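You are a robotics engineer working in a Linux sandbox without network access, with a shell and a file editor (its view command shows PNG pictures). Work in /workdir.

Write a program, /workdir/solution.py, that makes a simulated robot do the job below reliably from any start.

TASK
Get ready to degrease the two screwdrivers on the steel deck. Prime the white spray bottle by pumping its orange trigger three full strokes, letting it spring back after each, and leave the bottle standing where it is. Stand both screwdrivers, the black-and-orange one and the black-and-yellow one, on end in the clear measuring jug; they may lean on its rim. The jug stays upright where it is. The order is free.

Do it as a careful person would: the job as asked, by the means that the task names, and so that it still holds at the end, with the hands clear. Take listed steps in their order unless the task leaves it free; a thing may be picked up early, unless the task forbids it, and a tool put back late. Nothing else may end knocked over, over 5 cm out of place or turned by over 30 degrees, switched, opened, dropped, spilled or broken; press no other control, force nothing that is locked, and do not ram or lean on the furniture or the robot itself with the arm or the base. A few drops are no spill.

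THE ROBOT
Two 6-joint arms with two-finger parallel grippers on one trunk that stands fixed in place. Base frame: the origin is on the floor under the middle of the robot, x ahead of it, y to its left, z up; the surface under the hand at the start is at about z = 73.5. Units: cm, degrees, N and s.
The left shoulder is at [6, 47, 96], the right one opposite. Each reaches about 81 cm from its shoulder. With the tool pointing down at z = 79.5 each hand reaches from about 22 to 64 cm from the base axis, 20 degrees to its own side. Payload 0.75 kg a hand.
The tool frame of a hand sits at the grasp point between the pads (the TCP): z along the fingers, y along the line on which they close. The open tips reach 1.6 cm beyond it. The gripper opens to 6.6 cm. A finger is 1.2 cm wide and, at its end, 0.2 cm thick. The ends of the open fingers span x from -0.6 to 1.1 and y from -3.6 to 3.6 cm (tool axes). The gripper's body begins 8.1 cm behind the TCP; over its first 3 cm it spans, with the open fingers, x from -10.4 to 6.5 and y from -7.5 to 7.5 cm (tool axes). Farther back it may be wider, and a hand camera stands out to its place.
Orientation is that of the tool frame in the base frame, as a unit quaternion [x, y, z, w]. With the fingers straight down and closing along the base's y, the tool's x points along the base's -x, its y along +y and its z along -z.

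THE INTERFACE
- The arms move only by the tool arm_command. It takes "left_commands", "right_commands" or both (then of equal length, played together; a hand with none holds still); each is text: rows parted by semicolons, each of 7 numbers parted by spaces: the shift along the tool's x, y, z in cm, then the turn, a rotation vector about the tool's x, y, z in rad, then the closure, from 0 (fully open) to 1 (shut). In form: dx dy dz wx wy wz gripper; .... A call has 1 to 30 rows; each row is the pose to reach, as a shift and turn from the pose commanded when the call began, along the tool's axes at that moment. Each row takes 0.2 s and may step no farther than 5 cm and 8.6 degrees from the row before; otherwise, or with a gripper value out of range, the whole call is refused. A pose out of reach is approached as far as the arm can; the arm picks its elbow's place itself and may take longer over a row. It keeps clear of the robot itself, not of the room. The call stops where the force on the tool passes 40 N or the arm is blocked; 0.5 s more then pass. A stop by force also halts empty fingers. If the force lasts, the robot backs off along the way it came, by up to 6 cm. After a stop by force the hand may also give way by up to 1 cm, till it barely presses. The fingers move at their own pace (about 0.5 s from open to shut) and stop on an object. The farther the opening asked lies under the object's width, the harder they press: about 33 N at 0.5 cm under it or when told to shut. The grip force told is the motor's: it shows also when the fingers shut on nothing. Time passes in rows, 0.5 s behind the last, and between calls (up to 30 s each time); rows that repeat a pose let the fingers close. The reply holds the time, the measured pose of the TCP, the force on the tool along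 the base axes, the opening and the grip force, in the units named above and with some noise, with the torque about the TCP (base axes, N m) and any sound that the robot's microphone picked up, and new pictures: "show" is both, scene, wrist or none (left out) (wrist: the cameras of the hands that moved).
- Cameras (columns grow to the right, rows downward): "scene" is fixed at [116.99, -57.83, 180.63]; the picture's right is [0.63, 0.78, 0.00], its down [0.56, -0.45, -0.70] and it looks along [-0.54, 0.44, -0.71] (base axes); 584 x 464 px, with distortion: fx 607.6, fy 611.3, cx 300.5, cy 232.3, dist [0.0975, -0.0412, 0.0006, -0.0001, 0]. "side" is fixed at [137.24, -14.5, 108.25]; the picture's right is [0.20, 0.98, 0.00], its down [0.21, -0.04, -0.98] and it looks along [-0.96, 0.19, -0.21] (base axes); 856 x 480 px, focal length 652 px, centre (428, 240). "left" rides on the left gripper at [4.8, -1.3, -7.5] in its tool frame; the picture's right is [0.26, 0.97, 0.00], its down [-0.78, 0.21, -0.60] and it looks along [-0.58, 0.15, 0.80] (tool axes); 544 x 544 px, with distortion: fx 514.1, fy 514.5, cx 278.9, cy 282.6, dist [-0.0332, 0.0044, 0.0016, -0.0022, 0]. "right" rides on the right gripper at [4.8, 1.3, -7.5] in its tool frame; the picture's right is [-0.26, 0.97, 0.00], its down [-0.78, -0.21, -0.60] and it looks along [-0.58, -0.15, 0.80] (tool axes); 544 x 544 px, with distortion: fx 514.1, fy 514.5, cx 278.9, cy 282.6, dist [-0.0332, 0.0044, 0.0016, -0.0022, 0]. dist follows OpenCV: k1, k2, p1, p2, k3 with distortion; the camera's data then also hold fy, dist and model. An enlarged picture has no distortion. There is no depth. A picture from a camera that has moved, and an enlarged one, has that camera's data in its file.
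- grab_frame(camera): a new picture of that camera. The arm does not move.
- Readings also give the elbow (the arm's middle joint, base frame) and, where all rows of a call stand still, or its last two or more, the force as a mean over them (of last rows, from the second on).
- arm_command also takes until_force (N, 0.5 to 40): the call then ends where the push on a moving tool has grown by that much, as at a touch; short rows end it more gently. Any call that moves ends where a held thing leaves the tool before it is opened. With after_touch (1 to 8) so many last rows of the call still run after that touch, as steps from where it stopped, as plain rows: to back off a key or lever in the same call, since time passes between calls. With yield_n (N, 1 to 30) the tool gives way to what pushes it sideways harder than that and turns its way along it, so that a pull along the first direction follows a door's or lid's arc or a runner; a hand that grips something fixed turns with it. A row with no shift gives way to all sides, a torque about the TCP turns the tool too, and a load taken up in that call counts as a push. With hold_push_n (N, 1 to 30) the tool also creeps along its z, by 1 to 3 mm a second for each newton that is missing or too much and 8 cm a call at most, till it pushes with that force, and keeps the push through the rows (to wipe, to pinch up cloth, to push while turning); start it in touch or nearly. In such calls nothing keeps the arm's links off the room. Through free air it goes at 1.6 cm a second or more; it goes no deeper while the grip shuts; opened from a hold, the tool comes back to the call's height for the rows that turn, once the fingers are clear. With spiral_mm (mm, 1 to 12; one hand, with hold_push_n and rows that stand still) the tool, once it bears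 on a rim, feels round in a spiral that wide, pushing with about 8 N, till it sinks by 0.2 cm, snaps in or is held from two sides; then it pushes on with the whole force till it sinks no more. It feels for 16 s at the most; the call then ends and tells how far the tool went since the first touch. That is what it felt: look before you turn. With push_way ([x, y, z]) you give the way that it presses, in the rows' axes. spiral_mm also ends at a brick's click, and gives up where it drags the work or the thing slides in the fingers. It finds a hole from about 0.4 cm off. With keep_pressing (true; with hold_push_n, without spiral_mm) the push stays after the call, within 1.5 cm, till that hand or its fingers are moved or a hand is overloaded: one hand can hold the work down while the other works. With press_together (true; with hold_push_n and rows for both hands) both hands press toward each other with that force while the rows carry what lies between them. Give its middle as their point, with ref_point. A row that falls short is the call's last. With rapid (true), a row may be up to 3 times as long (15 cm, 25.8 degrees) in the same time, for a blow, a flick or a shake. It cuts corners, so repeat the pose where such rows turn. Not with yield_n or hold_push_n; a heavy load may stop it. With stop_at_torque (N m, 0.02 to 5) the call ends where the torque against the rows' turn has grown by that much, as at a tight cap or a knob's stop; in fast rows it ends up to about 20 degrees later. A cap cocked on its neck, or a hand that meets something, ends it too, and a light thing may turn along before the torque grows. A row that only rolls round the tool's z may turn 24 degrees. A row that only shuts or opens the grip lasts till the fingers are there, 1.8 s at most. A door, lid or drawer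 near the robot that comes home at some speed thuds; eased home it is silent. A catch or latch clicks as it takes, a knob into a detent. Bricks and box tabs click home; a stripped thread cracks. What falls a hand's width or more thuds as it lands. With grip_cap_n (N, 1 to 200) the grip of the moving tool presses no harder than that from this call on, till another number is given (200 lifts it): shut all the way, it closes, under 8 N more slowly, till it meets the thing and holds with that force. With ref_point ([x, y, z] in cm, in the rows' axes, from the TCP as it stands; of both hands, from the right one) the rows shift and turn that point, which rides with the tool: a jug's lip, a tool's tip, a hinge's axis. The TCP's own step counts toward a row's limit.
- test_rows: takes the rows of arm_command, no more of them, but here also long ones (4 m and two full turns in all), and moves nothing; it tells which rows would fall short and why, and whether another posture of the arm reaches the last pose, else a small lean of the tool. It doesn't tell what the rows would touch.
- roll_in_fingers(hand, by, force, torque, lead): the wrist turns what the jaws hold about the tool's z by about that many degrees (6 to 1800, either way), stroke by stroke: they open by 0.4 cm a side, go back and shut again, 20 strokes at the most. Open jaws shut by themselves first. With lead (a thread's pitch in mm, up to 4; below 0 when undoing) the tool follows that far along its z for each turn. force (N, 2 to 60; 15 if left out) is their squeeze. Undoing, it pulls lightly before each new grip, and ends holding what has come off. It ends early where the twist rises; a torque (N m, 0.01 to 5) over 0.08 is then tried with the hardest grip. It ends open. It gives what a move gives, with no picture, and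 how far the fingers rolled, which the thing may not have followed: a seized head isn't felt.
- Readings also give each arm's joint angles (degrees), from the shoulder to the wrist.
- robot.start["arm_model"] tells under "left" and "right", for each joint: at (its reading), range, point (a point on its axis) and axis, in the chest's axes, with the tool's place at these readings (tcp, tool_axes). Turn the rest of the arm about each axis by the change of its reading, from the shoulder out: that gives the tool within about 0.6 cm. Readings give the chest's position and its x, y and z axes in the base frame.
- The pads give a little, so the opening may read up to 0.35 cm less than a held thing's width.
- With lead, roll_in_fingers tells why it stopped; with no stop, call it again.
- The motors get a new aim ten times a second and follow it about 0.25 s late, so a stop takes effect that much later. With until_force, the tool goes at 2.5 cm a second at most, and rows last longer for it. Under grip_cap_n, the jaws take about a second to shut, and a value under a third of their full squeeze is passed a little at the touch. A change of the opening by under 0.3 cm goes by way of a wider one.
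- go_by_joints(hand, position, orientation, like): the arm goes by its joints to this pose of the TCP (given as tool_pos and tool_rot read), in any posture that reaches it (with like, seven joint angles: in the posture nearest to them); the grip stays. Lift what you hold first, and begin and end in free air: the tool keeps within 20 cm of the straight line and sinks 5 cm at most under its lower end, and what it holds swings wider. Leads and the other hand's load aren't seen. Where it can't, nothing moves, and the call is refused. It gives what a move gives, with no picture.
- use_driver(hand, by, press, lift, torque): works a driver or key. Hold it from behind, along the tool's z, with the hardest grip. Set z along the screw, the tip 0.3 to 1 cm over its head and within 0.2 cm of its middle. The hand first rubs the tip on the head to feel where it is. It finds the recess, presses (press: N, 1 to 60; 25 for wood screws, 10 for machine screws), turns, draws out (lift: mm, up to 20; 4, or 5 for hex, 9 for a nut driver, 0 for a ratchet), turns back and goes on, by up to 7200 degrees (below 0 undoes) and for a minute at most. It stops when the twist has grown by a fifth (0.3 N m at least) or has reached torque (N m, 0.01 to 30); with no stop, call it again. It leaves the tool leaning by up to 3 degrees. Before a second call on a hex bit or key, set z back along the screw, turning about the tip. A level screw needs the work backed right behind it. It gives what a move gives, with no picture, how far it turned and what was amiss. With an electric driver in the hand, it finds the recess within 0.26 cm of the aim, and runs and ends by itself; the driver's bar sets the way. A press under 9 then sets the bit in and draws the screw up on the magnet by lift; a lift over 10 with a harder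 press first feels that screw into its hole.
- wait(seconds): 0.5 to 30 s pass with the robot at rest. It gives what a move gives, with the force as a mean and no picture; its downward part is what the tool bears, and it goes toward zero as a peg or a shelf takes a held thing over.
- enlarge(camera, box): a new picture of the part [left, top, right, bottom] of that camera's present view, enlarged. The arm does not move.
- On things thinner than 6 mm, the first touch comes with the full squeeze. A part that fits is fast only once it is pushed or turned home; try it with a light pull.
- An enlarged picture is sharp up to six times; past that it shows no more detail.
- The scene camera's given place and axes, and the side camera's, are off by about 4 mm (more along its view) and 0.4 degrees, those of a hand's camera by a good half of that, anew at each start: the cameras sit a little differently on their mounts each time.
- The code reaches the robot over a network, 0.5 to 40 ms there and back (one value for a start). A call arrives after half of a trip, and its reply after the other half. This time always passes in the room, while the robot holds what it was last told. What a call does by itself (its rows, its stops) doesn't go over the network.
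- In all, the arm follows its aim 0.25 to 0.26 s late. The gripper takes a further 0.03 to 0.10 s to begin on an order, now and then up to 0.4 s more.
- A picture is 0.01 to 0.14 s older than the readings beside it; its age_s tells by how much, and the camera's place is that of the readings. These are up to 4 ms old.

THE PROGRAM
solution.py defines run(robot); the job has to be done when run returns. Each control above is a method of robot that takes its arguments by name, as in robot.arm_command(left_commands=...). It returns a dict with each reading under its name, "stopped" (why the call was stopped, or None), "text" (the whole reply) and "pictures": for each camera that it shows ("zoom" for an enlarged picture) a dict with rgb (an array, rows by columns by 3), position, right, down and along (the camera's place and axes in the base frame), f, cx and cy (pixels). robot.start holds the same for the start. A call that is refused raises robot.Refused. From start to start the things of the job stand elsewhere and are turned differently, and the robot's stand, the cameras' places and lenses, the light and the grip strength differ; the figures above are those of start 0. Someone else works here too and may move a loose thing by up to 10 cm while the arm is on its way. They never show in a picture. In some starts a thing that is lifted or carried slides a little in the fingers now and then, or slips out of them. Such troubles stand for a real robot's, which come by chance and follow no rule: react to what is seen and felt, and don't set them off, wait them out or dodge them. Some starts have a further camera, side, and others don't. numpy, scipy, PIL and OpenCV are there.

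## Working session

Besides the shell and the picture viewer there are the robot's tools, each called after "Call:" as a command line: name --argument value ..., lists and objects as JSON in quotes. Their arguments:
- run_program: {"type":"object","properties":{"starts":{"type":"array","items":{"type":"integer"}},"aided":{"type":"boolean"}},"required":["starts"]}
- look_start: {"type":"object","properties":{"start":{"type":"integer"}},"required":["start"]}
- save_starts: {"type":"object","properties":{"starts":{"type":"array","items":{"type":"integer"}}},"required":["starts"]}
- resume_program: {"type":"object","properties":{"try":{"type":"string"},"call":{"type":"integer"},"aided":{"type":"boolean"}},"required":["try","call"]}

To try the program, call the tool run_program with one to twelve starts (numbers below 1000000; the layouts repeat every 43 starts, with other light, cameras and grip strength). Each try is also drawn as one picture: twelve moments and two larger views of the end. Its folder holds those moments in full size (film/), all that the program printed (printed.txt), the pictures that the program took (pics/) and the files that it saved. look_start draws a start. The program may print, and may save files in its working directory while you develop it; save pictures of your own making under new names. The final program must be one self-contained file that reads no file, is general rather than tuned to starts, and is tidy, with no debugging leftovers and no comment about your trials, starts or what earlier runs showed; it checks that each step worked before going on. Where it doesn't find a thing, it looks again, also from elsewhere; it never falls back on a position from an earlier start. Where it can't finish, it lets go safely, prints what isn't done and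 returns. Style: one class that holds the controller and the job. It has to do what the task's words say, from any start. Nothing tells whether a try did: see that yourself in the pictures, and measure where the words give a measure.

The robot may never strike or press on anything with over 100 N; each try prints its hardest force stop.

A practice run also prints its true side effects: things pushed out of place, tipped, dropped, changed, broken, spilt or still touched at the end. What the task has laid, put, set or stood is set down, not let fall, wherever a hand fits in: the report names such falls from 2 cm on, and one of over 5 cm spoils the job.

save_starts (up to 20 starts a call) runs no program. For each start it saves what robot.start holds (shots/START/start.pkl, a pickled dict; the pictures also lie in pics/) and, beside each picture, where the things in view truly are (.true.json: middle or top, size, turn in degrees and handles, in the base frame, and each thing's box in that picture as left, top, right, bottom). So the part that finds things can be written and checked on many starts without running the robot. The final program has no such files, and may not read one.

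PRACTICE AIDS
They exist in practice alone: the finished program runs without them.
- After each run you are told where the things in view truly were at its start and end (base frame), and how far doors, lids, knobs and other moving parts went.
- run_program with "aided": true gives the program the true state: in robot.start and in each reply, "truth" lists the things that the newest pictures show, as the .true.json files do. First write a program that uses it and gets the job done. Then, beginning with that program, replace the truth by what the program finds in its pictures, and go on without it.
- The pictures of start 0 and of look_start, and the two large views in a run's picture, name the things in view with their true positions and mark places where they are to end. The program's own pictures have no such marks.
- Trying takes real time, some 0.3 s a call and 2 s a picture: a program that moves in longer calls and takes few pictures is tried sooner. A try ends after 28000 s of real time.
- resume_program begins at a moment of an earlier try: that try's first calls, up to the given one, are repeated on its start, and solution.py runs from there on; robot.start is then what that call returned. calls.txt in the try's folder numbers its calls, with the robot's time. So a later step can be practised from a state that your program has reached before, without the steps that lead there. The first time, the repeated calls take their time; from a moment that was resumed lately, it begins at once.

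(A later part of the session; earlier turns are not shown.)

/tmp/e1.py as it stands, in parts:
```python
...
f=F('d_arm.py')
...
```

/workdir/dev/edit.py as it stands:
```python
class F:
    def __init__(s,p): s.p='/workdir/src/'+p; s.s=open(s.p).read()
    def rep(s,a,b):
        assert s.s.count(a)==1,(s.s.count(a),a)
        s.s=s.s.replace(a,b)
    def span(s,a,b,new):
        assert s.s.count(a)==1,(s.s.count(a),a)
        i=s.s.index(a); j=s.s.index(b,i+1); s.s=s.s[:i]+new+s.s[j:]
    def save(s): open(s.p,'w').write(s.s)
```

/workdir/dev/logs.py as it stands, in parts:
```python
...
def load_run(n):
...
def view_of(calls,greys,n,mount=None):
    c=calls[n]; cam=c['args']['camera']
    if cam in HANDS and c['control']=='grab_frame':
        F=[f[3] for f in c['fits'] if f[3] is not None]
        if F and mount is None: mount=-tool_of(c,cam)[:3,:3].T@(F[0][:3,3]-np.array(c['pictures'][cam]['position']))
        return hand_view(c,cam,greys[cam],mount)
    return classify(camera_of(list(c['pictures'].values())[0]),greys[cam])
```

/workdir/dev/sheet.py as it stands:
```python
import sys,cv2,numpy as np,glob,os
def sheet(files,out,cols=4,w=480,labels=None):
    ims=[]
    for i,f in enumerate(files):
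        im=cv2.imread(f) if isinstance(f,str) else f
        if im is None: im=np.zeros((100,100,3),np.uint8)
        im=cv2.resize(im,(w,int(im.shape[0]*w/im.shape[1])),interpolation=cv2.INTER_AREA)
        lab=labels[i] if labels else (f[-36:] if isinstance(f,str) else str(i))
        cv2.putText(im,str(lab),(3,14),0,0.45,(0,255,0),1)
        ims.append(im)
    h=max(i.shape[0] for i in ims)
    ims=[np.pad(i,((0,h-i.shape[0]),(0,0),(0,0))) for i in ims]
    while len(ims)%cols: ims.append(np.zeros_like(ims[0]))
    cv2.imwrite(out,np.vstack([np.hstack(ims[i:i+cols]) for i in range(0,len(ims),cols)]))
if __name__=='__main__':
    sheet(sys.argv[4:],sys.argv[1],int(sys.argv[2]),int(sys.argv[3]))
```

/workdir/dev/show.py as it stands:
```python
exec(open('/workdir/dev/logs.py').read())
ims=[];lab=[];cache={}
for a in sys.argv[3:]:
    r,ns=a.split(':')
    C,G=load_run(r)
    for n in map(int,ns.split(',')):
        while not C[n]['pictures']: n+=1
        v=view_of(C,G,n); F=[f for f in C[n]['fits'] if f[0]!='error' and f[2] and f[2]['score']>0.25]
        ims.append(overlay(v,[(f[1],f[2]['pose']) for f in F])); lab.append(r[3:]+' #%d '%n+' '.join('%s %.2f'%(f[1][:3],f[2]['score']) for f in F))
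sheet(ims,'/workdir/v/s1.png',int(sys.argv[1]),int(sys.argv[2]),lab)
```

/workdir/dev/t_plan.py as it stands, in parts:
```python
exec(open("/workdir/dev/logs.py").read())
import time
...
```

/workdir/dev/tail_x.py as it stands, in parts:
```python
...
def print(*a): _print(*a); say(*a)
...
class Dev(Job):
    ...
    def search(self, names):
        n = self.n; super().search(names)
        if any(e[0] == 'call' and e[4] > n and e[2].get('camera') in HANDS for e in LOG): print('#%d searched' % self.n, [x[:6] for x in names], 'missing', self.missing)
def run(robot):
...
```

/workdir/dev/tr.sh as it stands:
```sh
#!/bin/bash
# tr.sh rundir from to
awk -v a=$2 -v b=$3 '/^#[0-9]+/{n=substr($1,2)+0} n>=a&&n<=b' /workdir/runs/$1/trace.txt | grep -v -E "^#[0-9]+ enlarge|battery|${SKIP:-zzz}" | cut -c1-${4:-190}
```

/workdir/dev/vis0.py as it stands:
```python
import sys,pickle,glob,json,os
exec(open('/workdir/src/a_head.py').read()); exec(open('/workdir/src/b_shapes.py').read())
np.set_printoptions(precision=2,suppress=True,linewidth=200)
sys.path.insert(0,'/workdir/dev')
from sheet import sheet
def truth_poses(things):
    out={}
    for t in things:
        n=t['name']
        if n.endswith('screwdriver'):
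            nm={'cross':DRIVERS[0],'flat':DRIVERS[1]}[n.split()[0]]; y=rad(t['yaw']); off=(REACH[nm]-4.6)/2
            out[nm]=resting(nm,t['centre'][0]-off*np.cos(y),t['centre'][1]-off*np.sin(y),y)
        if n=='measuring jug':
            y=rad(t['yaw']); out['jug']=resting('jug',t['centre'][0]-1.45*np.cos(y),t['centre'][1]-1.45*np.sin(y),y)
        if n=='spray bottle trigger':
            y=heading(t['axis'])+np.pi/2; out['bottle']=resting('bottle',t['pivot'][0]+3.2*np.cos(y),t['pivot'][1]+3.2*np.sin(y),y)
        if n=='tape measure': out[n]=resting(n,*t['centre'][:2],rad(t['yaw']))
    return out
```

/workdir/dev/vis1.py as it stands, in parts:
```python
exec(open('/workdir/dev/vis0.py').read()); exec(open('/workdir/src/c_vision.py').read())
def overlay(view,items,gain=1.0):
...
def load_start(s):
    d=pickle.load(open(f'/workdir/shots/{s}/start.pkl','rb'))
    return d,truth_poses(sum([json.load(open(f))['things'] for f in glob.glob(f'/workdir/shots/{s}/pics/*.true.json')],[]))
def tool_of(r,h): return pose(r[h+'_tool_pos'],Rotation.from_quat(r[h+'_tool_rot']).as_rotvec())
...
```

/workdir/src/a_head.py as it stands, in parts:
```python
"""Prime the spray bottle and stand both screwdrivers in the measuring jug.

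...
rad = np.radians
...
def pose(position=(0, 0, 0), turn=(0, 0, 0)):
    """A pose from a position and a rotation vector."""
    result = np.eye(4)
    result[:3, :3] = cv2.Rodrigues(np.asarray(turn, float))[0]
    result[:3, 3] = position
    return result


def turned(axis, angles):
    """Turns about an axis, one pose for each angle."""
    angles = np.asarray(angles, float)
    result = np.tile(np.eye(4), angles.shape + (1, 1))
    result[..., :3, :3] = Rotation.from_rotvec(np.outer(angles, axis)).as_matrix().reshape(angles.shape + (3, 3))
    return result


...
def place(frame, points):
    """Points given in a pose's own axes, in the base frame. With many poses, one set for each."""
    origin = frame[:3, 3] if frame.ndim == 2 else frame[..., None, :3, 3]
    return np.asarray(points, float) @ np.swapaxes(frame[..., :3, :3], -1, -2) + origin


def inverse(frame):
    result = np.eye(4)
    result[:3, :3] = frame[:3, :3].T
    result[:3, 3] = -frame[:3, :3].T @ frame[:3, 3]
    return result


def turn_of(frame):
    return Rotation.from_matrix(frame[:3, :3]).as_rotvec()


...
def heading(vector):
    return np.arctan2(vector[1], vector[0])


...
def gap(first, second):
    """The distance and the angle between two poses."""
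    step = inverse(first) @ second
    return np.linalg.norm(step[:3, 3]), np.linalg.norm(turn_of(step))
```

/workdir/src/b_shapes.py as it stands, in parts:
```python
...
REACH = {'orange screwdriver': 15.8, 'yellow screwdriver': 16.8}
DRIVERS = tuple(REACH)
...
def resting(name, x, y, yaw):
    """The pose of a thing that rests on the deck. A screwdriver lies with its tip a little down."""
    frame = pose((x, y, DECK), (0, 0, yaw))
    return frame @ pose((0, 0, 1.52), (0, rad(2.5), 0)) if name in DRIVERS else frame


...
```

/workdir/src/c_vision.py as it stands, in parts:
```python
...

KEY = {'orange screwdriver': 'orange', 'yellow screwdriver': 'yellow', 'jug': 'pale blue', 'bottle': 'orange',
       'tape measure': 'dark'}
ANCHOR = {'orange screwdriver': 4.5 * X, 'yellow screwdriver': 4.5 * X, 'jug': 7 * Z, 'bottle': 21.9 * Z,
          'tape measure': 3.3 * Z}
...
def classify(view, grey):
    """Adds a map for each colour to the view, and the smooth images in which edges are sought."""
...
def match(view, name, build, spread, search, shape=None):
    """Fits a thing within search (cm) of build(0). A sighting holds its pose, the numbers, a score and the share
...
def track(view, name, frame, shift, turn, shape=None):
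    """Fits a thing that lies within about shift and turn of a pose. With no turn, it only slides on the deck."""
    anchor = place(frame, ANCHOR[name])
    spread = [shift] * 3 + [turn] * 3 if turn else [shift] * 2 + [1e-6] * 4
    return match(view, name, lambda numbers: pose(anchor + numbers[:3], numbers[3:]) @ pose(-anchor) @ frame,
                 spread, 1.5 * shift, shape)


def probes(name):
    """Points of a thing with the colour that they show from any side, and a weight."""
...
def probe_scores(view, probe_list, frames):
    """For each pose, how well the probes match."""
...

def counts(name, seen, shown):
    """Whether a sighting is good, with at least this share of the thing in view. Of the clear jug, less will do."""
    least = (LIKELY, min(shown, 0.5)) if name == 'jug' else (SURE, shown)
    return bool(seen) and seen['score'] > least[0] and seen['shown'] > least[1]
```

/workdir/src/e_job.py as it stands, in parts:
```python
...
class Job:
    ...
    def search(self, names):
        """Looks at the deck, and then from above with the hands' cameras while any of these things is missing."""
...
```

View /workdir/v/s1.png

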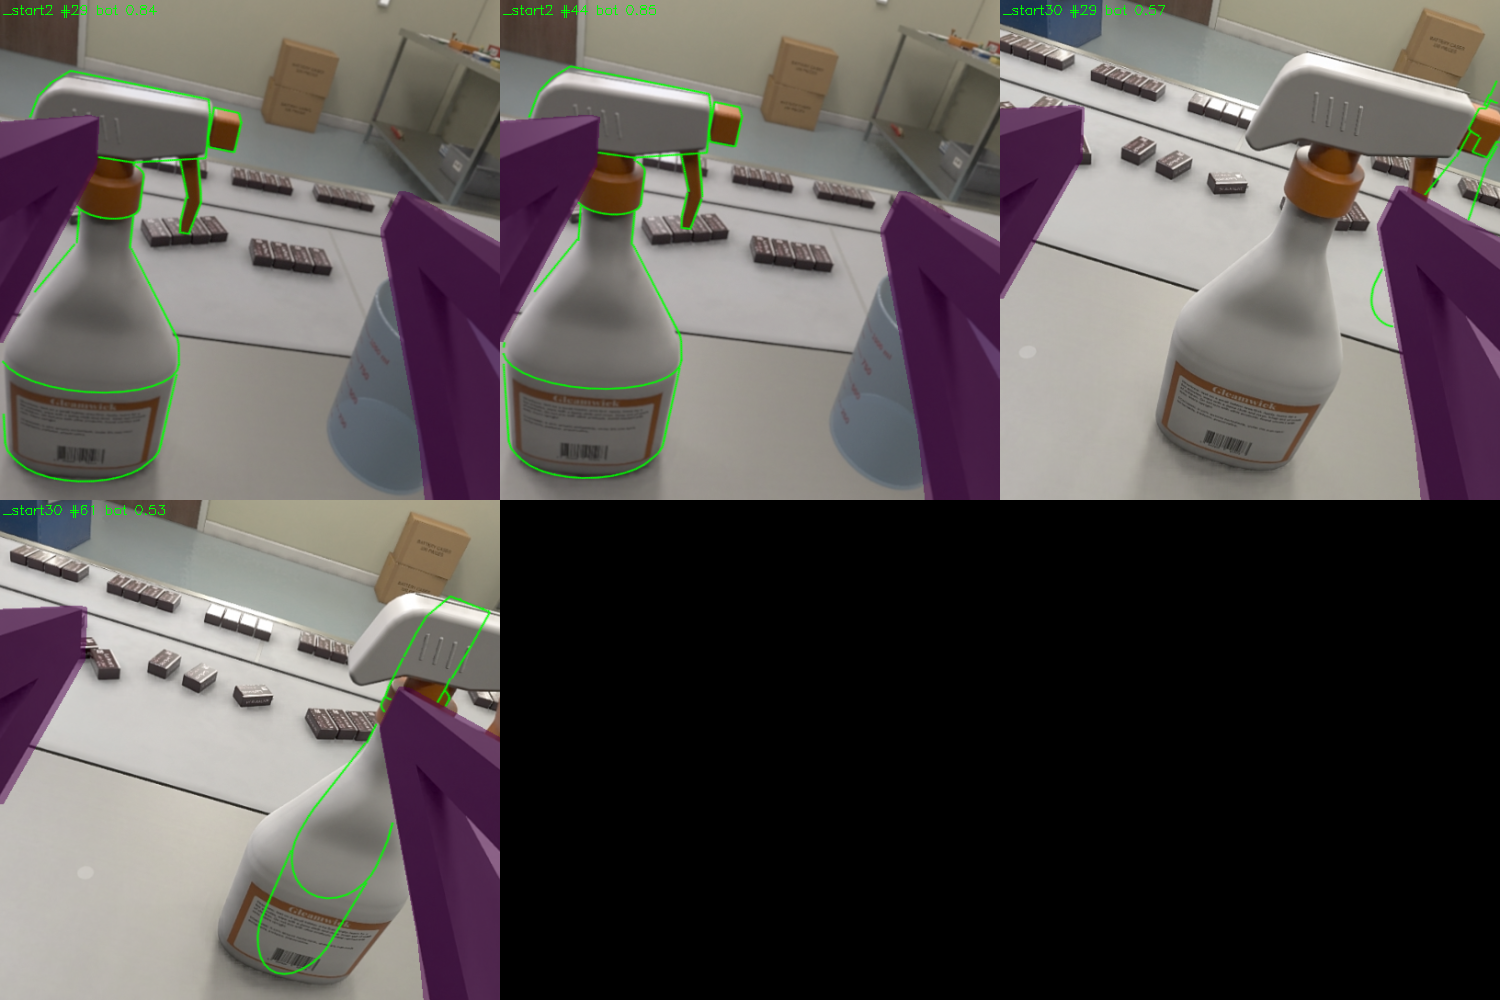

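```bash
cd /workdir && cat > dev/t_appr.py <<'P'
exec(open('/workdir/dev/logs.py').read())
# collects the first look at each approach: (run, n, hand, name, view, true pose)
NAMES={'spray bottle':'bottle','cross screwdriver':DRIVERS[0],'flat screwdriver':DRIVERS[1]}
out=[]
for d in sorted(glob.glob('/workdir/runs/01[1245]*')):
    r=d.split('/')[-1]; C,G=load_run(r); s=int(r.split('start')[1]); T=dict(load_start(s%43)[1]); tr=open(d+'/trace.txt').read()
    import re
    for m in re.finditer(r"STEP (prime) \[\]|pick (orange|yellow)",tr):
        name='bottle' if m.group(1) else m.group(2)+' screwdriver'
        rest=tr[m.end():]; rest=rest.split('STEP')[0]
        if 'searched' in rest[:6000] and m.group(1): rest=rest[rest.index('searched'):]
        mm=re.search(r'#(\d+) grab_frame (left|right)',rest)
        if not mm: continue
        n=int(mm.group(1)); hand=mm.group(2); true=T[name]
        for k in sorted(C):
            if k>n: break
            for t in C[k]['own'].get('truth') or []:
                if NAMES.get(t['name'])==name:
                    a=rad(t['yaw']); c=np.array(t['centre'][:2])
                    if name!='bottle': c=c-(REACH[name]-4.6)/2*np.array([np.cos(a),np.sin(a)])
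                    true=resting(name,*c,a)
        v=view_of(C,G,n); f=[x[2] for x in C[n]['fits'] if x[0]=='sight' and x[1]==name]
        out.append((r,n,hand,name,{k:v[k] for k in ('pose','lens','seen','pivot')}|{'rgb':v['rgb'].astype(np.uint8),'grey':G[hand]},true,tool_of(C[n],hand),f[0] if f else None))
pickle.dump(out,open('/tmp/appr.pkl','wb'))
for r,n,hand,name,v,true,tool,s in out:
    if s is None or s['score']<0.68: print(r,n,hand,name[:6],'NOT SEEN',s and round(s['score'],2)); continue
    E=inverse(tool)@s['pose']@inverse(true)@tool
    if name=='bottle' or gap(true,s['pose'])[0]>3: print(r,n,hand,name[:6],'%.2f'%s['score'],'gap %.1f'%gap(true,s['pose'])[0],'tcp',E[:3,3].round(1),np.degrees(turn_of(E)).round(1))
print(len(out))
P
python3 dev/t_appr.py
```

```text
011_start0 22 left bottle 0.84 gap 1.1 tcp [ 0.1  1.7 -0.7] [-0.3  2.3  2.4]
011_start16 29 left bottle 0.81 gap 2.0 tcp [ 0.4  1.4 -0.4] [ 1.4  1.2 -1.7]
011_start2 29 left bottle 0.83 gap 5.1 tcp [-1.6 -2.6  0.4] [ 6.  -3.   0.8]
011_start5 22 left bottle 0.89 gap 2.9 tcp [-1.  -0.  -0.4] [ 3.4 -2.6  1.9]
011_start5 100 right orange NOT SEEN 0.35
011_start5 229 right orange NOT SEEN 0.34
011_start5 259 right orange NOT SEEN 0.37
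011_start5 296 right orange NOT SEEN 0.36
011_start5 313 right orange NOT SEEN 0.35
011_start5 343 right orange NOT SEEN 0.35
012_start1 22 left bottle 0.78 gap 3.6 tcp [ 0.8 -0.   0.7] [4.6 3.  2.7]
012_start10 22 left bottle 0.86 gap 0.8 tcp [-0.4 -0.3  0.4] [ 4.  -0.9 -1.7]
012_start11 22 left bottle 0.81 gap 0.6 tcp [-0.1  0.4  0. ] [1.6 1.  0.5]
012_start13 24 left bottle 0.83 gap 3.5 tcp [ 0.6  2.1 -0.7] [-0.3  1.8 -2.2]
012_start14 22 left bottle 0.87 gap 0.8 tcp [0.1 0.3 0.4] [ 4.8  0.3 -3.1]
012_start15 29 left bottle 0.80 gap 1.5 tcp [-0.8  1.1 -0.9] [ 0.5 -0.4  1. ]
012_start3 22 left bottle 0.84 gap 2.0 tcp [ 0.3  2.1 -0.9] [-1.2  2.1  1.3]
012_start4 22 left bottle 0.87 gap 3.2 tcp [-0.3 -2.1  1.7] [ 8.1 -0.8 -1.8]
012_start5 22 left bottle 0.90 gap 2.9 tcp [-1.   0.1 -0.4] [ 3.7 -2.5  2. ]
012_start7 22 left bottle 0.84 gap 4.5 tcp [-1.2 -0.9  0.2] [ 5.8 -2.8  3.3]
012_start8 24 left bottle 0.84 gap 0.8 tcp [ 0.2  0.9 -0.1] [1.8 1.3 1.2]
012_start9 31 left bottle 0.81 gap 2.1 tcp [ 0.3  1.7 -0.6] [-0.4  1.8 -0.3]
014_start12 22 left bottle 0.81 gap 1.3 tcp [-0.3  2.1 -1.2] [-1.5  1.1  2.8]
014_start17 22 left bottle 0.86 gap 0.9 tcp [ 0.2  1.1 -0.3] [1.3 1.  3. ]
014_start18 22 left bottle 0.83 gap 2.1 tcp [-0.2  1.4 -0.8] [ 0.7 -0.2 -1.4]
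014_start19 22 left bottle 0.85 gap 0.3 tcp [-0.1  1.  -0.4] [1.5 0.4 1.9]
014_start20 22 left bottle 0.81 gap 1.0 tcp [ 0.3  1.3 -0.2] [1.6 1.8 2. ]
014_start21 24 left bottle 0.85 gap 3.1 tcp [ 1.   2.9 -1.2] [-3.2  3.9  3.1]
014_start22 29 left bottle 0.83 gap 1.9 tcp [-0.3 -0.4  0.4] [ 5.4 -0.9  0.4]
014_start23 22 left bottle 0.80 gap 2.5 tcp [ 0.4  1.8 -0.3] [-1.   3.2  0.6]
014_start24 34 left bottle 0.87 gap 2.6 tcp [-0.9  0.1 -0.4] [ 4.2 -2.   1.5]
014_start25 22 left bottle 0.84 gap 2.3 tcp [ 0.   1.6 -0.5] [ 1.   0.6 -2. ]
014_start3 22 left bottle 0.83 gap 2.0 tcp [ 0.3  2.2 -0.8] [-1.   2.   1.4]
014_start9 31 left bottle 0.79 gap 2.0 tcp [ 0.3  1.7 -0.6] [-0.5  1.6 -0.2]
015_start0 22 left bottle 0.86 gap 1.0 tcp [ 0.1  1.8 -0.6] [-0.1  2.1  2.5]
015_start16 29 left bottle 0.82 gap 2.0 tcp [ 0.3  1.4 -0.4] [ 1.3  1.3 -1.7]
015_start17 22 left bottle 0.85 gap 0.9 tcp [ 0.2  1.2 -0.3] [1.5 1.  3.1]
015_start19 22 left bottle 0.85 gap 0.4 tcp [-0.1  1.  -0.4] [1.5 0.4 1.9]
015_start2 29 left bottle 0.84 gap 4.8 tcp [-1.4 -2.2  0.4] [ 6.5 -3.3  0.8]
015_start2 44 left bottle 0.85 gap 4.9 tcp [-1.4 -2.1  0.4] [ 6.8 -3.3  0.8]
015_start2 59 left bottle 0.87 gap 4.8 tcp [-1.4 -2.1  0.5] [ 6.9 -3.3  0.8]
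015_start2 74 left bottle 0.86 gap 4.8 tcp [-1.3 -2.4  0.4] [ 5.9 -3.4  0.7]
015_start2 159 left yellow NOT SEEN 0.43
015_start2 256 left bottle 0.82 gap 4.8 tcp [-1.4 -2.1  0.4] [ 7.1 -3.1  0.8]
015_start2 267 left bottle 0.85 gap 4.8 tcp [-1.4 -2.2  0.4] [ 6.8 -3.   0.8]
015_start2 278 left bottle 0.87 gap 4.8 tcp [-1.4 -2.1  0.5] [ 6.9 -3.3  0.7]
015_start2 289 left bottle 0.87 gap 4.8 tcp [-1.4 -2.1  0.4] [ 6.8 -3.1  0.8]
015_start2 307 left bottle 0.87 gap 4.8 tcp [-1.4 -2.1  0.4] [ 6.9 -3.1  0.8]
015_start2 318 left bottle 0.86 gap 4.8 tcp [-1.5 -2.1  0.4] [ 6.9 -2.9  0.8]
015_start2 329 left bottle 0.88 gap 4.8 tcp [-1.5 -2.1  0.4] [ 6.9 -3.   0.8]
015_start2 340 left bottle 0.85 gap 4.9 tcp [-1.4 -2.2  0.4] [ 6.9 -3.2  0.8]
015_start26 22 left bottle 0.86 gap 0.7 tcp [ 0.   1.  -0.3] [ 2.9  0.2 -0.8]
015_start27 22 left bottle 0.85 gap 4.3 tcp [-1.  -2.   0.8] [ 6.2 -2.   1.2]
015_start28 22 left bottle 0.87 gap 1.6 tcp [-0.6 -0.2  0. ] [ 4.8 -2.2 -3.1]
015_start29 27 left bottle 0.79 gap 1.6 tcp [ 0.3 -0.1  0.7] [ 5.1  1.5 -4.1]
015_start30 29 left bottle NOT SEEN 0.57
015_start30 61 left bottle NOT SEEN 0.53
015_start30 93 left bottle NOT SEEN 0.35
015_start30 125 left bottle NOT SEEN 0.59
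015_start30 255 left bottle NOT SEEN 0.54
015_start30 283 left bottle NOT SEEN 0.53
015_start30 318 left bottle NOT SEEN 0.55
015_start30 336 left bottle NOT SEEN 0.51
015_start30 364 left bottle NOT SEEN 0.24
015_start30 399 left bottle NOT SEEN 0.57
015_start9 31 left bottle 0.83 gap 2.1 tcp [ 0.2  1.7 -0.6] [-0.5  2.1 -0.3]
196
```

```bash
cd /workdir && cat > /tmp/e3.py <<'P'
exec(open('/workdir/dev/edit.py').read())
f=F('c_vision.py')
f.rep('''def counts(name''','''def sight_near(view, name, frame):
    """The same for a thing that should rest at this pose, seen by a hand's camera that may point well off."""
    eye, pivot = view['pose'], view['pivot']
    turns = (turned(X, rad(np.arange(-16, 17)))[:, None, None] @ turned(Y, rad(np.arange(-20, 21)))[:, None]
             @ turned(Z, rad([-6, 0, 6]))).reshape(-1, 4, 4)
    frames = np.concatenate([eye @ pose(nearer * Z) @ turns @ inverse(eye) @ frame for nearer in (-1.5, 0, 1.5)])
    seen = track(view, name, frames[probe_scores(view, probes(name), frames).argmax()], 1.0, rad(5))
    seen = track(view, name, seen['pose'], 0.8, rad(4))
    up = (seen['pose'] @ inverse(frame))[:3, 2]
    level = pose(pivot, np.cross(up, Z)) @ pose(-pivot) @ seen['pose']
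    return dict(seen, state=np.append(level[:2, 3], heading(level[:3, 0])))


def counts(name''')
f.save()
P
python3 /tmp/e3.py && cat > dev/t_appr2.py <<'P'
exec(open('/workdir/dev/logs.py').read())
import time
for r,n,hand,name,v,true,tool,s in pickle.load(open('/tmp/appr.pkl','rb')):
    if len(sys.argv)>1 and (name=='bottle')!=(sys.argv[1]=='b'): continue
    v=classify(dict(v,rgb=v['rgb'].astype(np.float32)),v['grey']); t0=time.time()
    q=sight_near(v,name,true); dt=time.time()-t0
    ok=s is not None and s['score']>0.68
    E=inverse(tool)@q['pose']@inverse(true)@tool
    d=np.linalg.norm(place(q['pose'],ANCHOR[name])-place(s['pose'],ANCHOR[name])) if ok else -1
    if not ok or d>0.4 or q['score']<0.72 or np.linalg.norm(q['state'][:2]-s['state'][:2])>0.8:
        print(r,n,hand,name[:6],'blind %.2f near %.2f/%.2f'%(s['score'] if s else 0,q['score'],q['shown']),'d %.1f'%d,'state',(q['state']-(s['state'] if ok else [*true[:2,3],heading(true[:3,0])])).round(2),'tcp',E[:3,3].round(1),np.degrees(turn_of(E)).round(1),'%.1fs'%dt)
P
(python3 dev/t_appr2.py b > /tmp/a.txt 2>&1 & python3 dev/t_appr2.py d > /tmp/b.txt 2>&1; wait); cat /tmp/a.txt; echo; head -40 /tmp/b.txt; wc -l /tmp/b.txt
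```

```text
015_start30 29 left bottle blind 0.57 near 0.81/0.94 d -1.0 state [-2.18 -5.55 -0.23] tcp [ 1.4  2.3 -2.1] [-13.1   0.9  -0.5] 0.1s
015_start30 61 left bottle blind 0.53 near 0.62/0.32 d -1.0 state [-2.37 -4.96 -0.13] tcp [ 0.3  3.1 -1.6] [-7.5 -1.  -9.6] 0.1s
015_start30 93 left bottle blind 0.35 near 0.62/0.32 d -1.0 state [-2.6  -4.96 -0.13] tcp [ 0.1  3.2 -1.8] [-7.1  0.2 -8.6] 0.1s
015_start30 125 left bottle blind 0.59 near 0.64/0.33 d -1.0 state [-2.44 -5.03 -0.12] tcp [ 0.4  3.3 -1.7] [-7.  -0.8 -8.6] 0.1s
015_start30 255 left bottle blind 0.54 near 0.85/0.93 d -1.0 state [-2.36 -5.51 -0.11] tcp [ 0.8  3.9 -2.5] [-6.5  3.4  0.8] 0.1s
015_start30 283 left bottle blind 0.53 near 0.89/0.92 d -1.0 state [-2.34 -4.85 -0.12] tcp [ 0.7  3.3 -2. ] [-6.1  4.   3.1] 0.1s
015_start30 318 left bottle blind 0.55 near 0.82/0.93 d -1.0 state [-2.22 -5.43 -0.17] tcp [ 1.1  3.  -2.3] [-9.6  2.2  0.2] 0.1s
015_start30 336 left bottle blind 0.51 near 0.86/0.93 d -1.0 state [-2.31 -5.48 -0.13] tcp [ 0.9  3.6 -2.4] [-7.3  3.   0.7] 0.1s
015_start30 364 left bottle blind 0.24 near 0.64/0.31 d -1.0 state [-2.88 -4.66 -0.1 ] tcp [ 0.4  3.3 -2.3] [-5.4 -0.6 -9.6] 0.1s
015_start30 399 left bottle blind 0.57 near 0.84/0.92 d -1.0 state [-2.28 -5.47 -0.14] tcp [ 1.   3.5 -2.4] [-7.7  2.7  0.6] 0.1s

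011_start16 71 right orange blind 0.86 near 0.86/1.00 d 0.0 state [ 0.63  0.61 -6.28] tcp [-0.3  0.6  0.2] [5.6 3.8 1.1] 0.1s
011_start16 93 right orange blind 0.80 near 0.83/1.00 d 0.3 state [-1.22 -0.86 -6.29] tcp [-0.1 -2.9  0.7] [-7.7  2.8  3.9] 0.1s
011_start16 115 right orange blind 0.79 near 0.79/1.00 d 0.1 state [-1.5  -0.83 -6.29] tcp [-0.7 -1.5  1.9] [-5.   1.1  7.2] 0.1s
011_start16 210 right yellow blind 0.91 near 0.89/1.00 d 0.0 state [ 1.77  0.05 -6.28] tcp [-0.6  1.1 -0.2] [8.7 1.3 0.2] 0.1s
011_start2 131 right yellow blind 0.92 near 0.93/1.00 d 0.0 state [ 1.44 -0.15 -6.28] tcp [0.4 1.9 0. ] [ 5.9 -1.2  4.5] 0.1s
011_start5 85 right orange blind 0.90 near 0.91/1.00 d 0.0 state [-0.1   0.87 -6.29] tcp [-0.3 -1.8 -0.6] [-4.7 -0.5  7.5] 0.2s
011_start5 100 right orange blind 0.35 near 0.89/0.50 d -1.0 state [-1.    0.68 -0.15] tcp [1.  0.8 0.2] [ 0.5 -3.1  8.7] 0.1s
011_start5 119 right orange blind 0.91 near 0.90/1.00 d 0.0 state [ 0.16 -1.41 -6.28] tcp [-0.3  0.5  0.3] [ 5.  -1.4  7.4] 0.1s
011_start5 134 left yellow blind 0.92 near 0.91/1.00 d 0.0 state [-0.86  0.43 -6.29] tcp [-0.3 -0.7 -0.2] [-4.9 -1.9  1.8] 0.1s
011_start5 152 left yellow blind 0.92 near 0.91/1.00 d 0.0 state [ 1.22 -0.67 -6.28] tcp [-1.2  1.5 -1.1] [ 6.8 -0.7 -4.6] 0.2s
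011_start5 168 left yellow blind 0.83 near 0.87/1.00 d 0.7 state [-0.45  0.52 -6.28] tcp [-0.5 -0.4 -0. ] [-3.  -1.7 -2.4] 0.1s
011_start5 229 right orange blind 0.34 near 0.88/0.50 d -1.0 state [-0.93  0.99 -0.15] tcp [0.9 1.  0.2] [ 1.7 -2.9  8.6] 0.1s
011_start5 246 right orange blind 0.90 near 0.89/1.00 d 0.0 state [ 0.2  -1.71 -6.28] tcp [-0.3  0.7  0.5] [ 6.2 -1.6  7.5] 0.1s
011_start5 259 right orange blind 0.37 near 0.90/0.50 d -1.0 state [-0.94  0.69 -0.15] tcp [1.  0.8 0.2] [ 0.6 -2.8  8.7] 0.1s
011_start5 276 right orange blind 0.90 near 0.89/1.00 d 0.0 state [ 0.13 -1.32 -6.28] tcp [-0.2  0.4  0.3] [ 4.7 -1.4  7.5] 0.1s
011_start5 296 right orange blind 0.36 near 0.89/0.50 d -1.0 state [-0.92  0.01 -0.15] tcp [1.  0.1 0.2] [-2.3 -2.4  8.6] 0.1s
011_start5 313 right orange blind 0.35 near 0.87/0.50 d -1.0 state [-0.46  1.36 -0.17] tcp [1.  1.6 0.2] [ 3.6 -3.9  9.7] 0.1s
011_start5 330 right orange blind 0.91 near 0.90/1.00 d 0.0 state [ 0.15 -1.32 -6.28] tcp [-0.3  0.4  0.3] [ 4.9 -1.3  7.4] 0.1s
011_start5 343 right orange blind 0.35 near 0.90/0.50 d -1.0 state [-1.    1.03 -0.15] tcp [1.  1.1 0.2] [ 1.8 -3.2  8.7] 0.1s
012_start1 61 right orange blind 0.90 near 0.91/1.00 d 0.0 state [-0.86 -0.19 -6.29] tcp [-0.4 -1.1 -0.1] [-4.3 -0.4  1.7] 0.1s
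012_start10 66 right orange blind 0.88 near 0.87/1.00 d 0.0 state [-0.27 -0.91  0.  ] tcp [-0.3  1.3 -0.3] [ 5.9 -1.4  3.1] 0.1s
012_start10 118 left yellow blind 0.92 near 0.93/1.00 d 0.0 state [-1.01  0.04 -6.29] tcp [ 0.1 -1.3 -0.3] [-5.5  0.3 -0.9] 0.2s
012_start11 68 right orange blind 0.87 near 0.87/1.00 d 0.0 state [ 1.08  0.13 -0.01] tcp [-0.2 -1.   0.1] [-4.4  2.7  0. ] 0.1s
012_start13 129 right yellow blind 0.90 near 0.89/1.00 d 0.0 state [ 1.26  0.49 -6.28] tcp [0.4 1.2 0. ] [ 6.2 -0.3 -3.4] 0.1s
012_start3 125 right yellow blind 0.90 near 0.91/1.00 d 0.1 state [ 1.42  0.12 -0.01] tcp [ 0.3 -1.5 -0. ] [-7.4  1.6 -1. ] 0.1s
012_start3 213 right yellow blind 0.92 near 0.91/1.00 d 0.0 state [ 1.24 -0.04 -6.28] tcp [-0.   0.8 -0.2] [ 4.4 -0.5 -3.2] 0.1s
012_start4 87 right orange blind 0.80 near 0.82/1.00 d 0.1 state [ 1.79  0.15 -6.28] tcp [-0.2  1.7  0. ] [ 7.8  1.8 -0.1] 0.2s
012_start5 139 left yellow blind 0.91 near 0.92/1.00 d 0.0 state [-0.91  0.49 -6.29] tcp [-0.4 -0.7 -0.3] [-5.1 -1.8  1.8] 0.1s
012_start7 67 right orange blind 0.92 near 0.90/1.00 d 0.0 state [-0.25 -1.59  0.01] tcp [-0.3  1.  -0.2] [ 7.4 -0.6  0.3] 0.1s
012_start7 120 right yellow blind 0.92 near 0.92/1.00 d 0.0 state [ 1.37  0.15 -0.  ] tcp [ 0.3 -0.7 -0.4] [-5.6 -1.8  4.1] 0.2s
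012_start8 68 right orange blind 0.87 near 0.89/1.00 d 0.0 state [ 1.31 -0.49 -0.01] tcp [-0.1 -0.6  0.1] [-4.2  1.9  3.5] 0.1s
012_start8 86 right orange blind 0.82 near 0.82/1.00 d 0.0 state [ 0.76 -0.31 -0.01] tcp [-0.2 -0.3 -0.1] [-3.2  2.1  3.4] 0.1s
012_start9 76 right orange blind 0.83 near 0.85/1.00 d 0.1 state [0.08 1.06 0.01] tcp [-0.5  0.   0.5] [ 6.9  3.  -0. ] 0.1s
012_start9 257 left yellow blind 0.91 near 0.92/1.00 d 0.1 state [ 1.86  0.06 -6.27] tcp [0.2 1.4 0.4] [ 9.4  2.8 -2.5] 0.1s
014_start12 127 right yellow blind 0.92 near 0.93/1.00 d 0.0 state [ 1.85  0.5  -6.27] tcp [-0.5  1.4 -0. ] [ 9.5  1.  -0.7] 0.1s
014_start17 98 right orange blind 0.89 near 0.89/1.00 d 0.0 state [ 1.05 -0.08 -6.28] tcp [-0.3  0.8  0.6] [ 4.7 -1.7  0.2] 0.2s
014_start18 62 right orange blind 0.90 near 0.89/1.00 d 0.0 state [ 0.79  0.42 -0.  ] tcp [-0.2 -0.5  0.1] [-4.1  1.6  1.3] 0.1s
014_start18 80 right orange blind 0.90 near 0.90/1.00 d 0.0 state [ 0.69  0.43 -0.  ] tcp [-0.2 -0.4 -0. ] [-3.8  1.9  1.4] 0.1s
014_start19 106 left yellow blind 0.91 near 0.90/1.00 d 0.0 state [ 1.11 -0.13 -6.28] tcp [ 0.   1.5 -0.1] [ 6.3  1.9 -0.9] 0.1s
014_start20 63 right orange blind 0.85 near 0.86/1.00 d 0.0 state [-0.68  0.96  0.01] tcp [-0.3  0.8  0. ] [4.7 3.4 0.4] 0.1s
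71 /tmp/b.txt
```

```bash
cd /workdir && grep -h -A0 "^    error" runs/01[245]*/trace.txt | sed 's/handle-jug.*//; s/error//; s/[][]//g' | python3 -c "
import sys,numpy as np
a=np.array([[float(x) for x in l.split()] for l in sys.stdin]); print(len(a)); print(np.percentile(a,[0,2,10,50,90,98,100],axis=0).round(1))"
grep -h "handle-jug" runs/01[245]*/trace.txt | sed 's/.*handle-jug//; s/[][]//g' | awk '$3>28{print $3}' | sort -n | sed -n '1,5p;$p'
dev/tr.sh 015_start17 21 48 200 | cut -c1-170; python3 dev/show.py 4 400 015_start17:40,42,44,46
```

```text
31.88
31.89
31.94
31.97
32.09
35.62
    sight tape measure score 0.88 shown 1.00 [ 50.89 -42.5   73.5 ] yaw 87 [-1.33 -2.68  0.21] 
#22 grab_frame left
    sight bottle score 0.85 shown 1.00 [56.61 11.43 74.05] yaw 92 [ 1.24 -0.24 -0.23] 
    sight jug score 0.88 shown 0.55 [ 63.05 -10.14  74.47] yaw -0 [-1.63 -1.06 -0.  ] 
#23 t21 l 11 [49.72  8.53 97.45] miss [-0.04 -0.04  0.84] o 6.61 0.0 F [-9.6, 13.9, 4.4]
#24 t23 l 3 [49.88  8.61 97.11] miss [0.12 0.04 0.5 ] o 6.61 0.1 F [-1.2, 1.6, 5.2]
#25 grab_frame left
    track bottle score 0.82 shown 1.00 [57.15 11.12 73.95] yaw 91 [-0.06 -0.18 -0.11] [-0.33 -1.55 -0.4 ]
#26 t25 l 7 [52.63  8.5  93.49] miss [-0.07 -0.14 -0.08] o 6.61 0.1 F [-11.0, 14.0, 5.0]
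#27 t26 l 3 [52.76  8.69 93.37] miss [ 0.06  0.05 -0.2 ] o 6.61 0.2 F [3.1, -4.9, 3.2]
#28 grab_frame left
    track bottle score 0.88 shown 0.50 [56.5  11.11 73.81] yaw 91 [-0.06 -0.19 -0.13] [ 0.49  1.57 -0.31]
#29 t28 l 3 [53.38  8.44 93.45] miss [-0.   -0.04 -0.01] o 6.61 0.0 F [-10.8, 13.4, 5.9]
#30 grab_frame left
    track bottle score 0.86 shown 0.50 [56.44 11.17 73.81] yaw 91 [0.05 0.01 0.01] [0.56 1.71 0.03]
#31 t30 l 8 [56.1   8.52 93.72] miss [-0.08 -0.04  0.13] o 6.61 0.1 F [-12.9, 15.5, 4.7]
#32 grab_frame left
    track bottle score 0.85 shown 0.76 [56.35 11.25 73.78] yaw 90 [ 0.03  0.07 -0.01] [ 0.57  1.92 -0.68]
HEARD click
#33 t33 l 8 [56.06  9.55 93.64] miss [-0.05  0.13 -0.26] o 4.42 31.9 F [12.1, -16.3, -10.6]
#34 t35 l 8 [56.19  8.76 93.86] miss [ 0.06  0.13 -0.1 ] o 6.58 0.1 F [-9.8, 14.9, 5.9]
#35 grab_frame left
      truth spray bottle trigger [56.9, 7.5, 96.0] [[56.9, 6.8, 95.5]] -0.0
      truth spray bottle [56.9, 11.2, 87.0] 89.0 0 [73.5, 100.5]
    track bottle score 0.83 shown 0.80 [56.75 11.72 73.81] yaw 90 [0.49 0.35 0.04] [ 0.85  2.   -1.06]
#36 t37 l 3 [56.5   8.99 93.84] miss [-0.04 -0.01 -0.14] o 6.58 0.0 F [-0.3, -0.5, 3.2]
#37 grab_frame left
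      truth spray bottle trigger [56.8, 7.6, 96.0] [[56.8, 6.9, 95.5]] -0.0
    track bottle score 0.84 shown 0.81 [56.81 11.66 73.77] yaw 90 [ 0.07  0.07 -0.01] [ 0.46  1.83 -1.56]
HEARD click
#38 t39 l 8 [56.44  9.92 93.8 ] miss [-0.06  0.04 -0.1 ] o 4.53 32.4 F [10.9, -15.5, -14.7]
#39 t42 l 8 [56.5   9.08 93.95] miss [-0.01 -0.01 -0.01] o 6.55 0.0 F [-7.7, 10.0, 4.0]
#40 grab_frame left
      truth spray bottle trigger [56.7, 7.4, 96.0] [[56.7, 6.8, 95.5]] -0.0
      truth spray bottle [56.9, 11.1, 87.0] 88.0 0 [73.5, 100.5]
    track bottle score 0.81 shown 0.89 [56.79 11.57 73.76] yaw 88 [ 0.13 -0.15 -0.  ] [ 0.6   2.04 -2.88]
HEARD click
#41 t44 l 8 [56.5   9.8  93.83] miss [ 0.    0.05 -0.05] o 4.59 32.9 F [12.5, -18.1, -15.7]
#42 t46 l 8 [56.43  8.88 93.81] miss [-0.08 -0.08 -0.13] o 6.6 0.1 F [-10.5, 15.1, 7.0]
#43 grab_frame left
      truth spray bottle trigger [56.6, 7.3, 96.0] [[56.5, 6.6, 95.5]] -0.0
      truth spray bottle [56.8, 10.9, 87.0] 86.0 0 [73.5, 100.5]
    track bottle score 0.81 shown 0.80 [56.63 11.43 73.76] yaw 87 [ 0.06 -0.2   0.02] [ 0.73  2.38 -4.48]
#44 t49 l 8 [56.43  9.45 92.35] miss [-0.03  0.09  0.08] o 6.6 0.1 F [4.8, -8.8, -7.8]
#45 t51 l 7 [53.54  9.31 92.66] miss [0.07 0.01 0.53] o 6.6 0.0 F [14.0, -15.8, -13.0]
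#46 grab_frame left
      truth spray bottle trigger [54.6, 7.1, 96.0] [[54.3, 6.4, 95.5]] -0.0
      truth spray bottle [56.0, 10.4, 87.0] 68.0 0 [73.5, 100.5]
    track bottle score 0.50 shown 0.41 [56.29 10.71 73.77] yaw 91 [-0.65 -0.6   0.02] [0.27 0.88 0.02]
Trouble: the bottle was lost from sight.
  (at #46 in prime)
STEP recover ['left']
#47 t56 l 23 [ 41.98   8.22 101.36] miss [-0.1   0.08  0.58] o 6.6 0.1 F [8.3, -15.8, -7.1]
#48 t63 l 29 [ 27.13  47.21 105.42] miss [ 0.13  0.21 -0.58] o 6.6 0.1 F [12.6, -2.0, 5.0]
STEP recover ['right']
STEP park ['left']
STEP park ['right']
STEP park ['left']
STEP park ['right']
STEP stand ['orange screwdriver']Traceback (most recent call last):
  File "<string>", line 3, in <module>
    a=np.array([[float(x) for x in l.split()] for l in sys.stdin]); print(len(a)); print(np.percentile(a,[0,2,10,50,90,98,100],axis=0).round(1))
                 ~~~~~^^^
ValueError: could not convert string to float: '--'
```

View /workdir/v/s1.png

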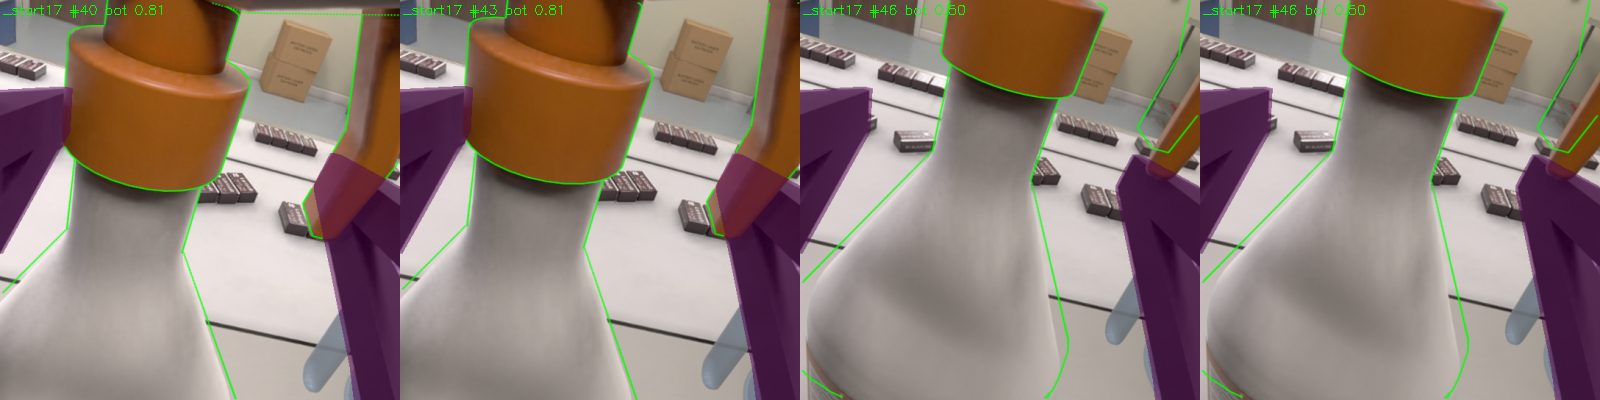

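```bash
cd /workdir && grep -h "^    error" runs/01[245]*/trace.txt | sed 's/handle-jug.*//; s/error//; s/[][]//g' | python3 -c "
import sys,numpy as np
a=np.array([[float(x) for x in l.split()] for l in sys.stdin]); print(len(a)); print(np.percentile(a,[0,2,10,50,90,98,100],axis=0).round(1))"
cat > dev/t_leave.py <<'P'
import glob,re,sys
for d in sorted(glob.glob('/workdir/runs/%s*'%sys.argv[1])):
    L=open(d+'/trace.txt').read().split('\n')
    idx=[i for i,l in enumerate(L) if l.startswith('HEARD click')]
    if len(idx)<3: continue
    yaw=lambda ls:[re.findall(r'\[(.*?)\] (\S+)',l)[0] for l in ls if 'truth spray bottle [' in l]
    end=next(i for i in range(idx[2],len(L)) if L[i].startswith('STEP'))
    moves=[i for i in range(idx[2],end) if re.match(r'#\d+ t\d+ [lr] ',L[i])]
    z=[(float(re.findall(r'\[(.*?)\]',L[i])[0].split()[2]),float(re.findall(r'\[(.*?)\]',L[i])[1].split()[2])) for i in moves]
    low=next(k for k in range(len(z)) if z[k][0]<z[1][0]-1.0)
    a=yaw(L[:moves[low]]); b=yaw(L)
    f=lambda y:'%s %s'%(y[-1][0][:10],y[-1][1]) if y else '-'
    print(d[14:],'first',f(b[:1]),'| pumped',f(a),'| end',f(b),'|',' '.join('%.1f(%+.1f)'%x for x in z[low-1:low+3]))
P
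python3 dev/t_leave.py '01[245]'
```

```text
187
[[-3.7 -2.8 -1. ]
 [-2.4 -2.2 -0.8]
 [-1.7 -1.2 -0.4]
 [-0.   0.4  0.1]
 [ 1.3  1.6  0.8]
 [ 2.4  3.   1.3]
 [ 3.2  4.7  1.5]]
012_start1 first 51.5, 10.7 90.0 | pumped 51.7, 10.3 96.0 | end 51.7, 10.3 96.0 | 94.7(+0.1) 93.0(+0.0) 93.0(+0.3) 100.7(-0.3)
012_start10 first 51.5, 15.7 90.0 | pumped 51.5, 14.5 88.0 | end 51.5, 14.5 88.0 | 93.5(+0.1) 91.6(+0.0) 91.5(-0.1) 100.4(-0.4)
012_start11 first 51.4, 15.8 88.0 | pumped 51.6, 14.9 92.0 | end 51.6, 14.9 92.0 | 93.7(+0.1) 91.9(-0.1) 91.8(-0.1) 100.2(-0.3)
012_start13 first 51.5, 15.7 90.0 | pumped 51.7, 14.9 90.0 | end 51.7, 14.9 90.0 | 94.1(+0.0) 92.5(+0.2) 92.1(-0.0) 100.5(-0.3)
012_start14 first 51.5, 10.8 90.0 | pumped 51.5, 10.0 85.0 | end 51.5, 10.0 85.0 | 93.8(-0.1) 92.1(+0.0) 92.1(+0.1) 100.8(-0.3)
012_start15 first 56.5, 20.7 90.0 | pumped 56.6, 20.1 89.0 | end 56.6, 20.1 89.0 | 93.1(-0.0) 91.5(+0.0) 91.7(+0.2) 100.4(-0.3)
012_start3 first 56.5, 15.7 90.0 | pumped 56.3, 14.9 84.0 | end 56.3, 14.9 84.0 | 94.0(+0.0) 92.4(+0.1) 92.3(+0.1) 100.6(-0.4)
012_start4 first 51.5, 10.7 90.0 | pumped 51.5, 9.5, 89.0 | end 51.5, 9.5, 89.0 | 93.6(+0.1) 91.5(-0.3) 91.8(+0.0) 91.8(+0.0)
012_start5 first 51.5, 15.7 90.0 | pumped 51.9, 14.7 92.0 | end 51.9, 14.7 92.0 | 92.7(+0.1) 90.8(-0.2) 90.9(-0.1) 100.1(-0.4)
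012_start7 first 51.5, 15.7 90.0 | pumped 51.4, 15.3 87.0 | end 51.4, 15.3 87.0 | 92.6(+0.0) 90.8(-0.2) 91.1(+0.0) 100.2(-0.5)
012_start8 first 51.5, 10.7 90.0 | pumped 51.6, 10.1 87.0 | end 51.6, 10.1 87.0 | 94.1(+0.2) 92.0(-0.2) 92.2(+0.2) 100.7(-0.2)
012_start9 first 51.5, 20.7 90.0 | pumped 51.8, 20.1 96.0 | end 51.8, 20.1 96.0 | 93.8(-0.1) 92.1(-0.1) 92.0(-0.0) 100.2(-0.4)
014_start12 first 51.5, 15.7 90.0 | pumped 51.5, 14.8 87.0 | end 51.5, 14.8 87.0 | 93.3(-0.0) 91.8(+0.1) 91.5(-0.1) 100.0(-0.4)
014_start17 first 56.5, 10.7 90.0 | pumped 56.8, 10.5 94.0 | end 56.8, 10.5 94.0 | 93.8(-0.1) 92.2(-0.0) 92.6(+0.5) 101.0(+0.2)
014_start18 first 51.5, 10.8 89.0 | pumped 51.6, 10.2 90.0 | end 51.6, 10.2 90.0 | 93.4(-0.0) 91.8(+0.1) 91.8(+0.1) 100.4(-0.3)
014_start19 first 51.5, 10.8 90.0 | pumped 51.5, 9.9, 90.0 | end 51.5, 9.9, 90.0 | 93.7(+0.1) 91.8(-0.1) 91.9(+0.0) 100.6(-0.3)
014_start20 first 56.5, 15.8 90.0 | pumped 56.5, 15.8 85.0 | end 56.5, 15.8 85.0 | 94.0(+0.1) 92.2(-0.1) 92.1(+0.0) 100.4(-0.2)
014_start21 first 51.5, 15.7 90.0 | pumped 51.5, 14.8 88.0 | end 51.5, 14.8 88.0 | 94.6(+0.0) 93.0(+0.1) 92.8(+0.1) 100.4(-0.5)
014_start22 first 51.4, 20.8 88.0 | pumped 51.4, 20.3 85.0 | end 51.4, 20.3 85.0 | 93.5(+0.0) 91.7(-0.1) 91.7(-0.1) 100.6(-0.3)
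014_start23 first 51.5, 20.7 90.0 | pumped 51.5, 19.7 85.0 | end 51.5, 19.7 85.0 | 94.3(+0.0) 92.6(+0.1) 92.2(-0.1) 100.3(-0.3)
014_start24 first 51.5, 20.7 90.0 | pumped 51.3, 20.3 86.0 | end 51.3, 20.3 86.0 | 92.8(-0.1) 91.2(-0.0) 91.3(+0.1) 100.3(-0.3)
014_start25 first 51.5, 20.7 90.0 | pumped 51.6, 20.1 88.0 | end 51.6, 20.1 88.0 | 93.8(+0.2) 91.5(-0.3) 91.8(-0.0) 91.6(-0.2)
014_start3 first 56.5, 15.7 90.0 | pumped 56.3, 15.0 84.0 | end 56.3, 15.0 84.0 | 94.0(+0.0) 92.3(-0.1) 92.3(+0.1) 100.7(-0.3)
014_start9 first 51.5, 20.7 90.0 | pumped 51.7, 20.2 92.0 | end 51.7, 20.2 92.0 | 93.9(-0.0) 92.2(+0.0) 92.0(+0.1) 100.2(-0.4)
015_start0 first 51.5, 15.7 90.0 | pumped 51.7, 15.5 93.0 | end 51.7, 15.5 93.0 | 93.8(-0.0) 92.2(+0.1) 92.0(+0.1) 100.1(-0.3)
015_start16 first 51.5, 10.7 90.0 | pumped 51.4, 10.0 87.0 | end 51.4, 10.0 87.0 | 94.0(-0.0) 92.4(+0.1) 92.3(+0.1) 100.4(-0.3)
015_start17 first 56.5, 10.7 90.0 | pumped 56.8, 10.9 86.0 | end 55.8, 10.2 61.0 | 93.8(-0.1) 92.3(+0.1) 92.7(+0.5)
015_start19 first 51.5, 10.8 90.0 | pumped 51.3, 10.0 85.0 | end 51.3, 10.0 85.0 | 93.7(+0.1) 92.1(+0.2) 91.8(-0.1) 100.5(-0.4)
015_start26 first 51.5, 15.7 90.0 | pumped 51.3, 14.8 82.0 | end 51.3, 14.8 82.0 | 93.7(+0.1) 92.0(+0.1) 91.8(-0.1) 100.7(-0.3)
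015_start27 first 56.5, 10.7 90.0 | pumped 56.3, 10.2 88.0 | end 56.3, 10.2 88.0 | 92.8(-0.1) 90.8(-0.4) 91.3(+0.1) 91.1(-0.1)
015_start28 first 51.5, 20.7 90.0 | pumped 51.7, 20.8 96.0 | end 51.7, 20.8 96.0 | 93.2(+0.0) 91.3(-0.1) 91.5(-0.0) 100.5(-0.5)
015_start29 first 51.5, 10.7 90.0 | pumped 51.2, 9.8, 82.0 | end 51.2, 9.8, 82.0 | 94.0(-0.2) 92.4(-0.0) 92.4(+0.1) 100.7(-0.4)
015_start9 first 51.5, 20.7 90.0 | pumped 51.7, 20.0 93.0 | end 51.7, 20.0 93.0 | 93.7(-0.1) 92.1(-0.1) 92.0(+0.1) 100.3(-0.3)
```

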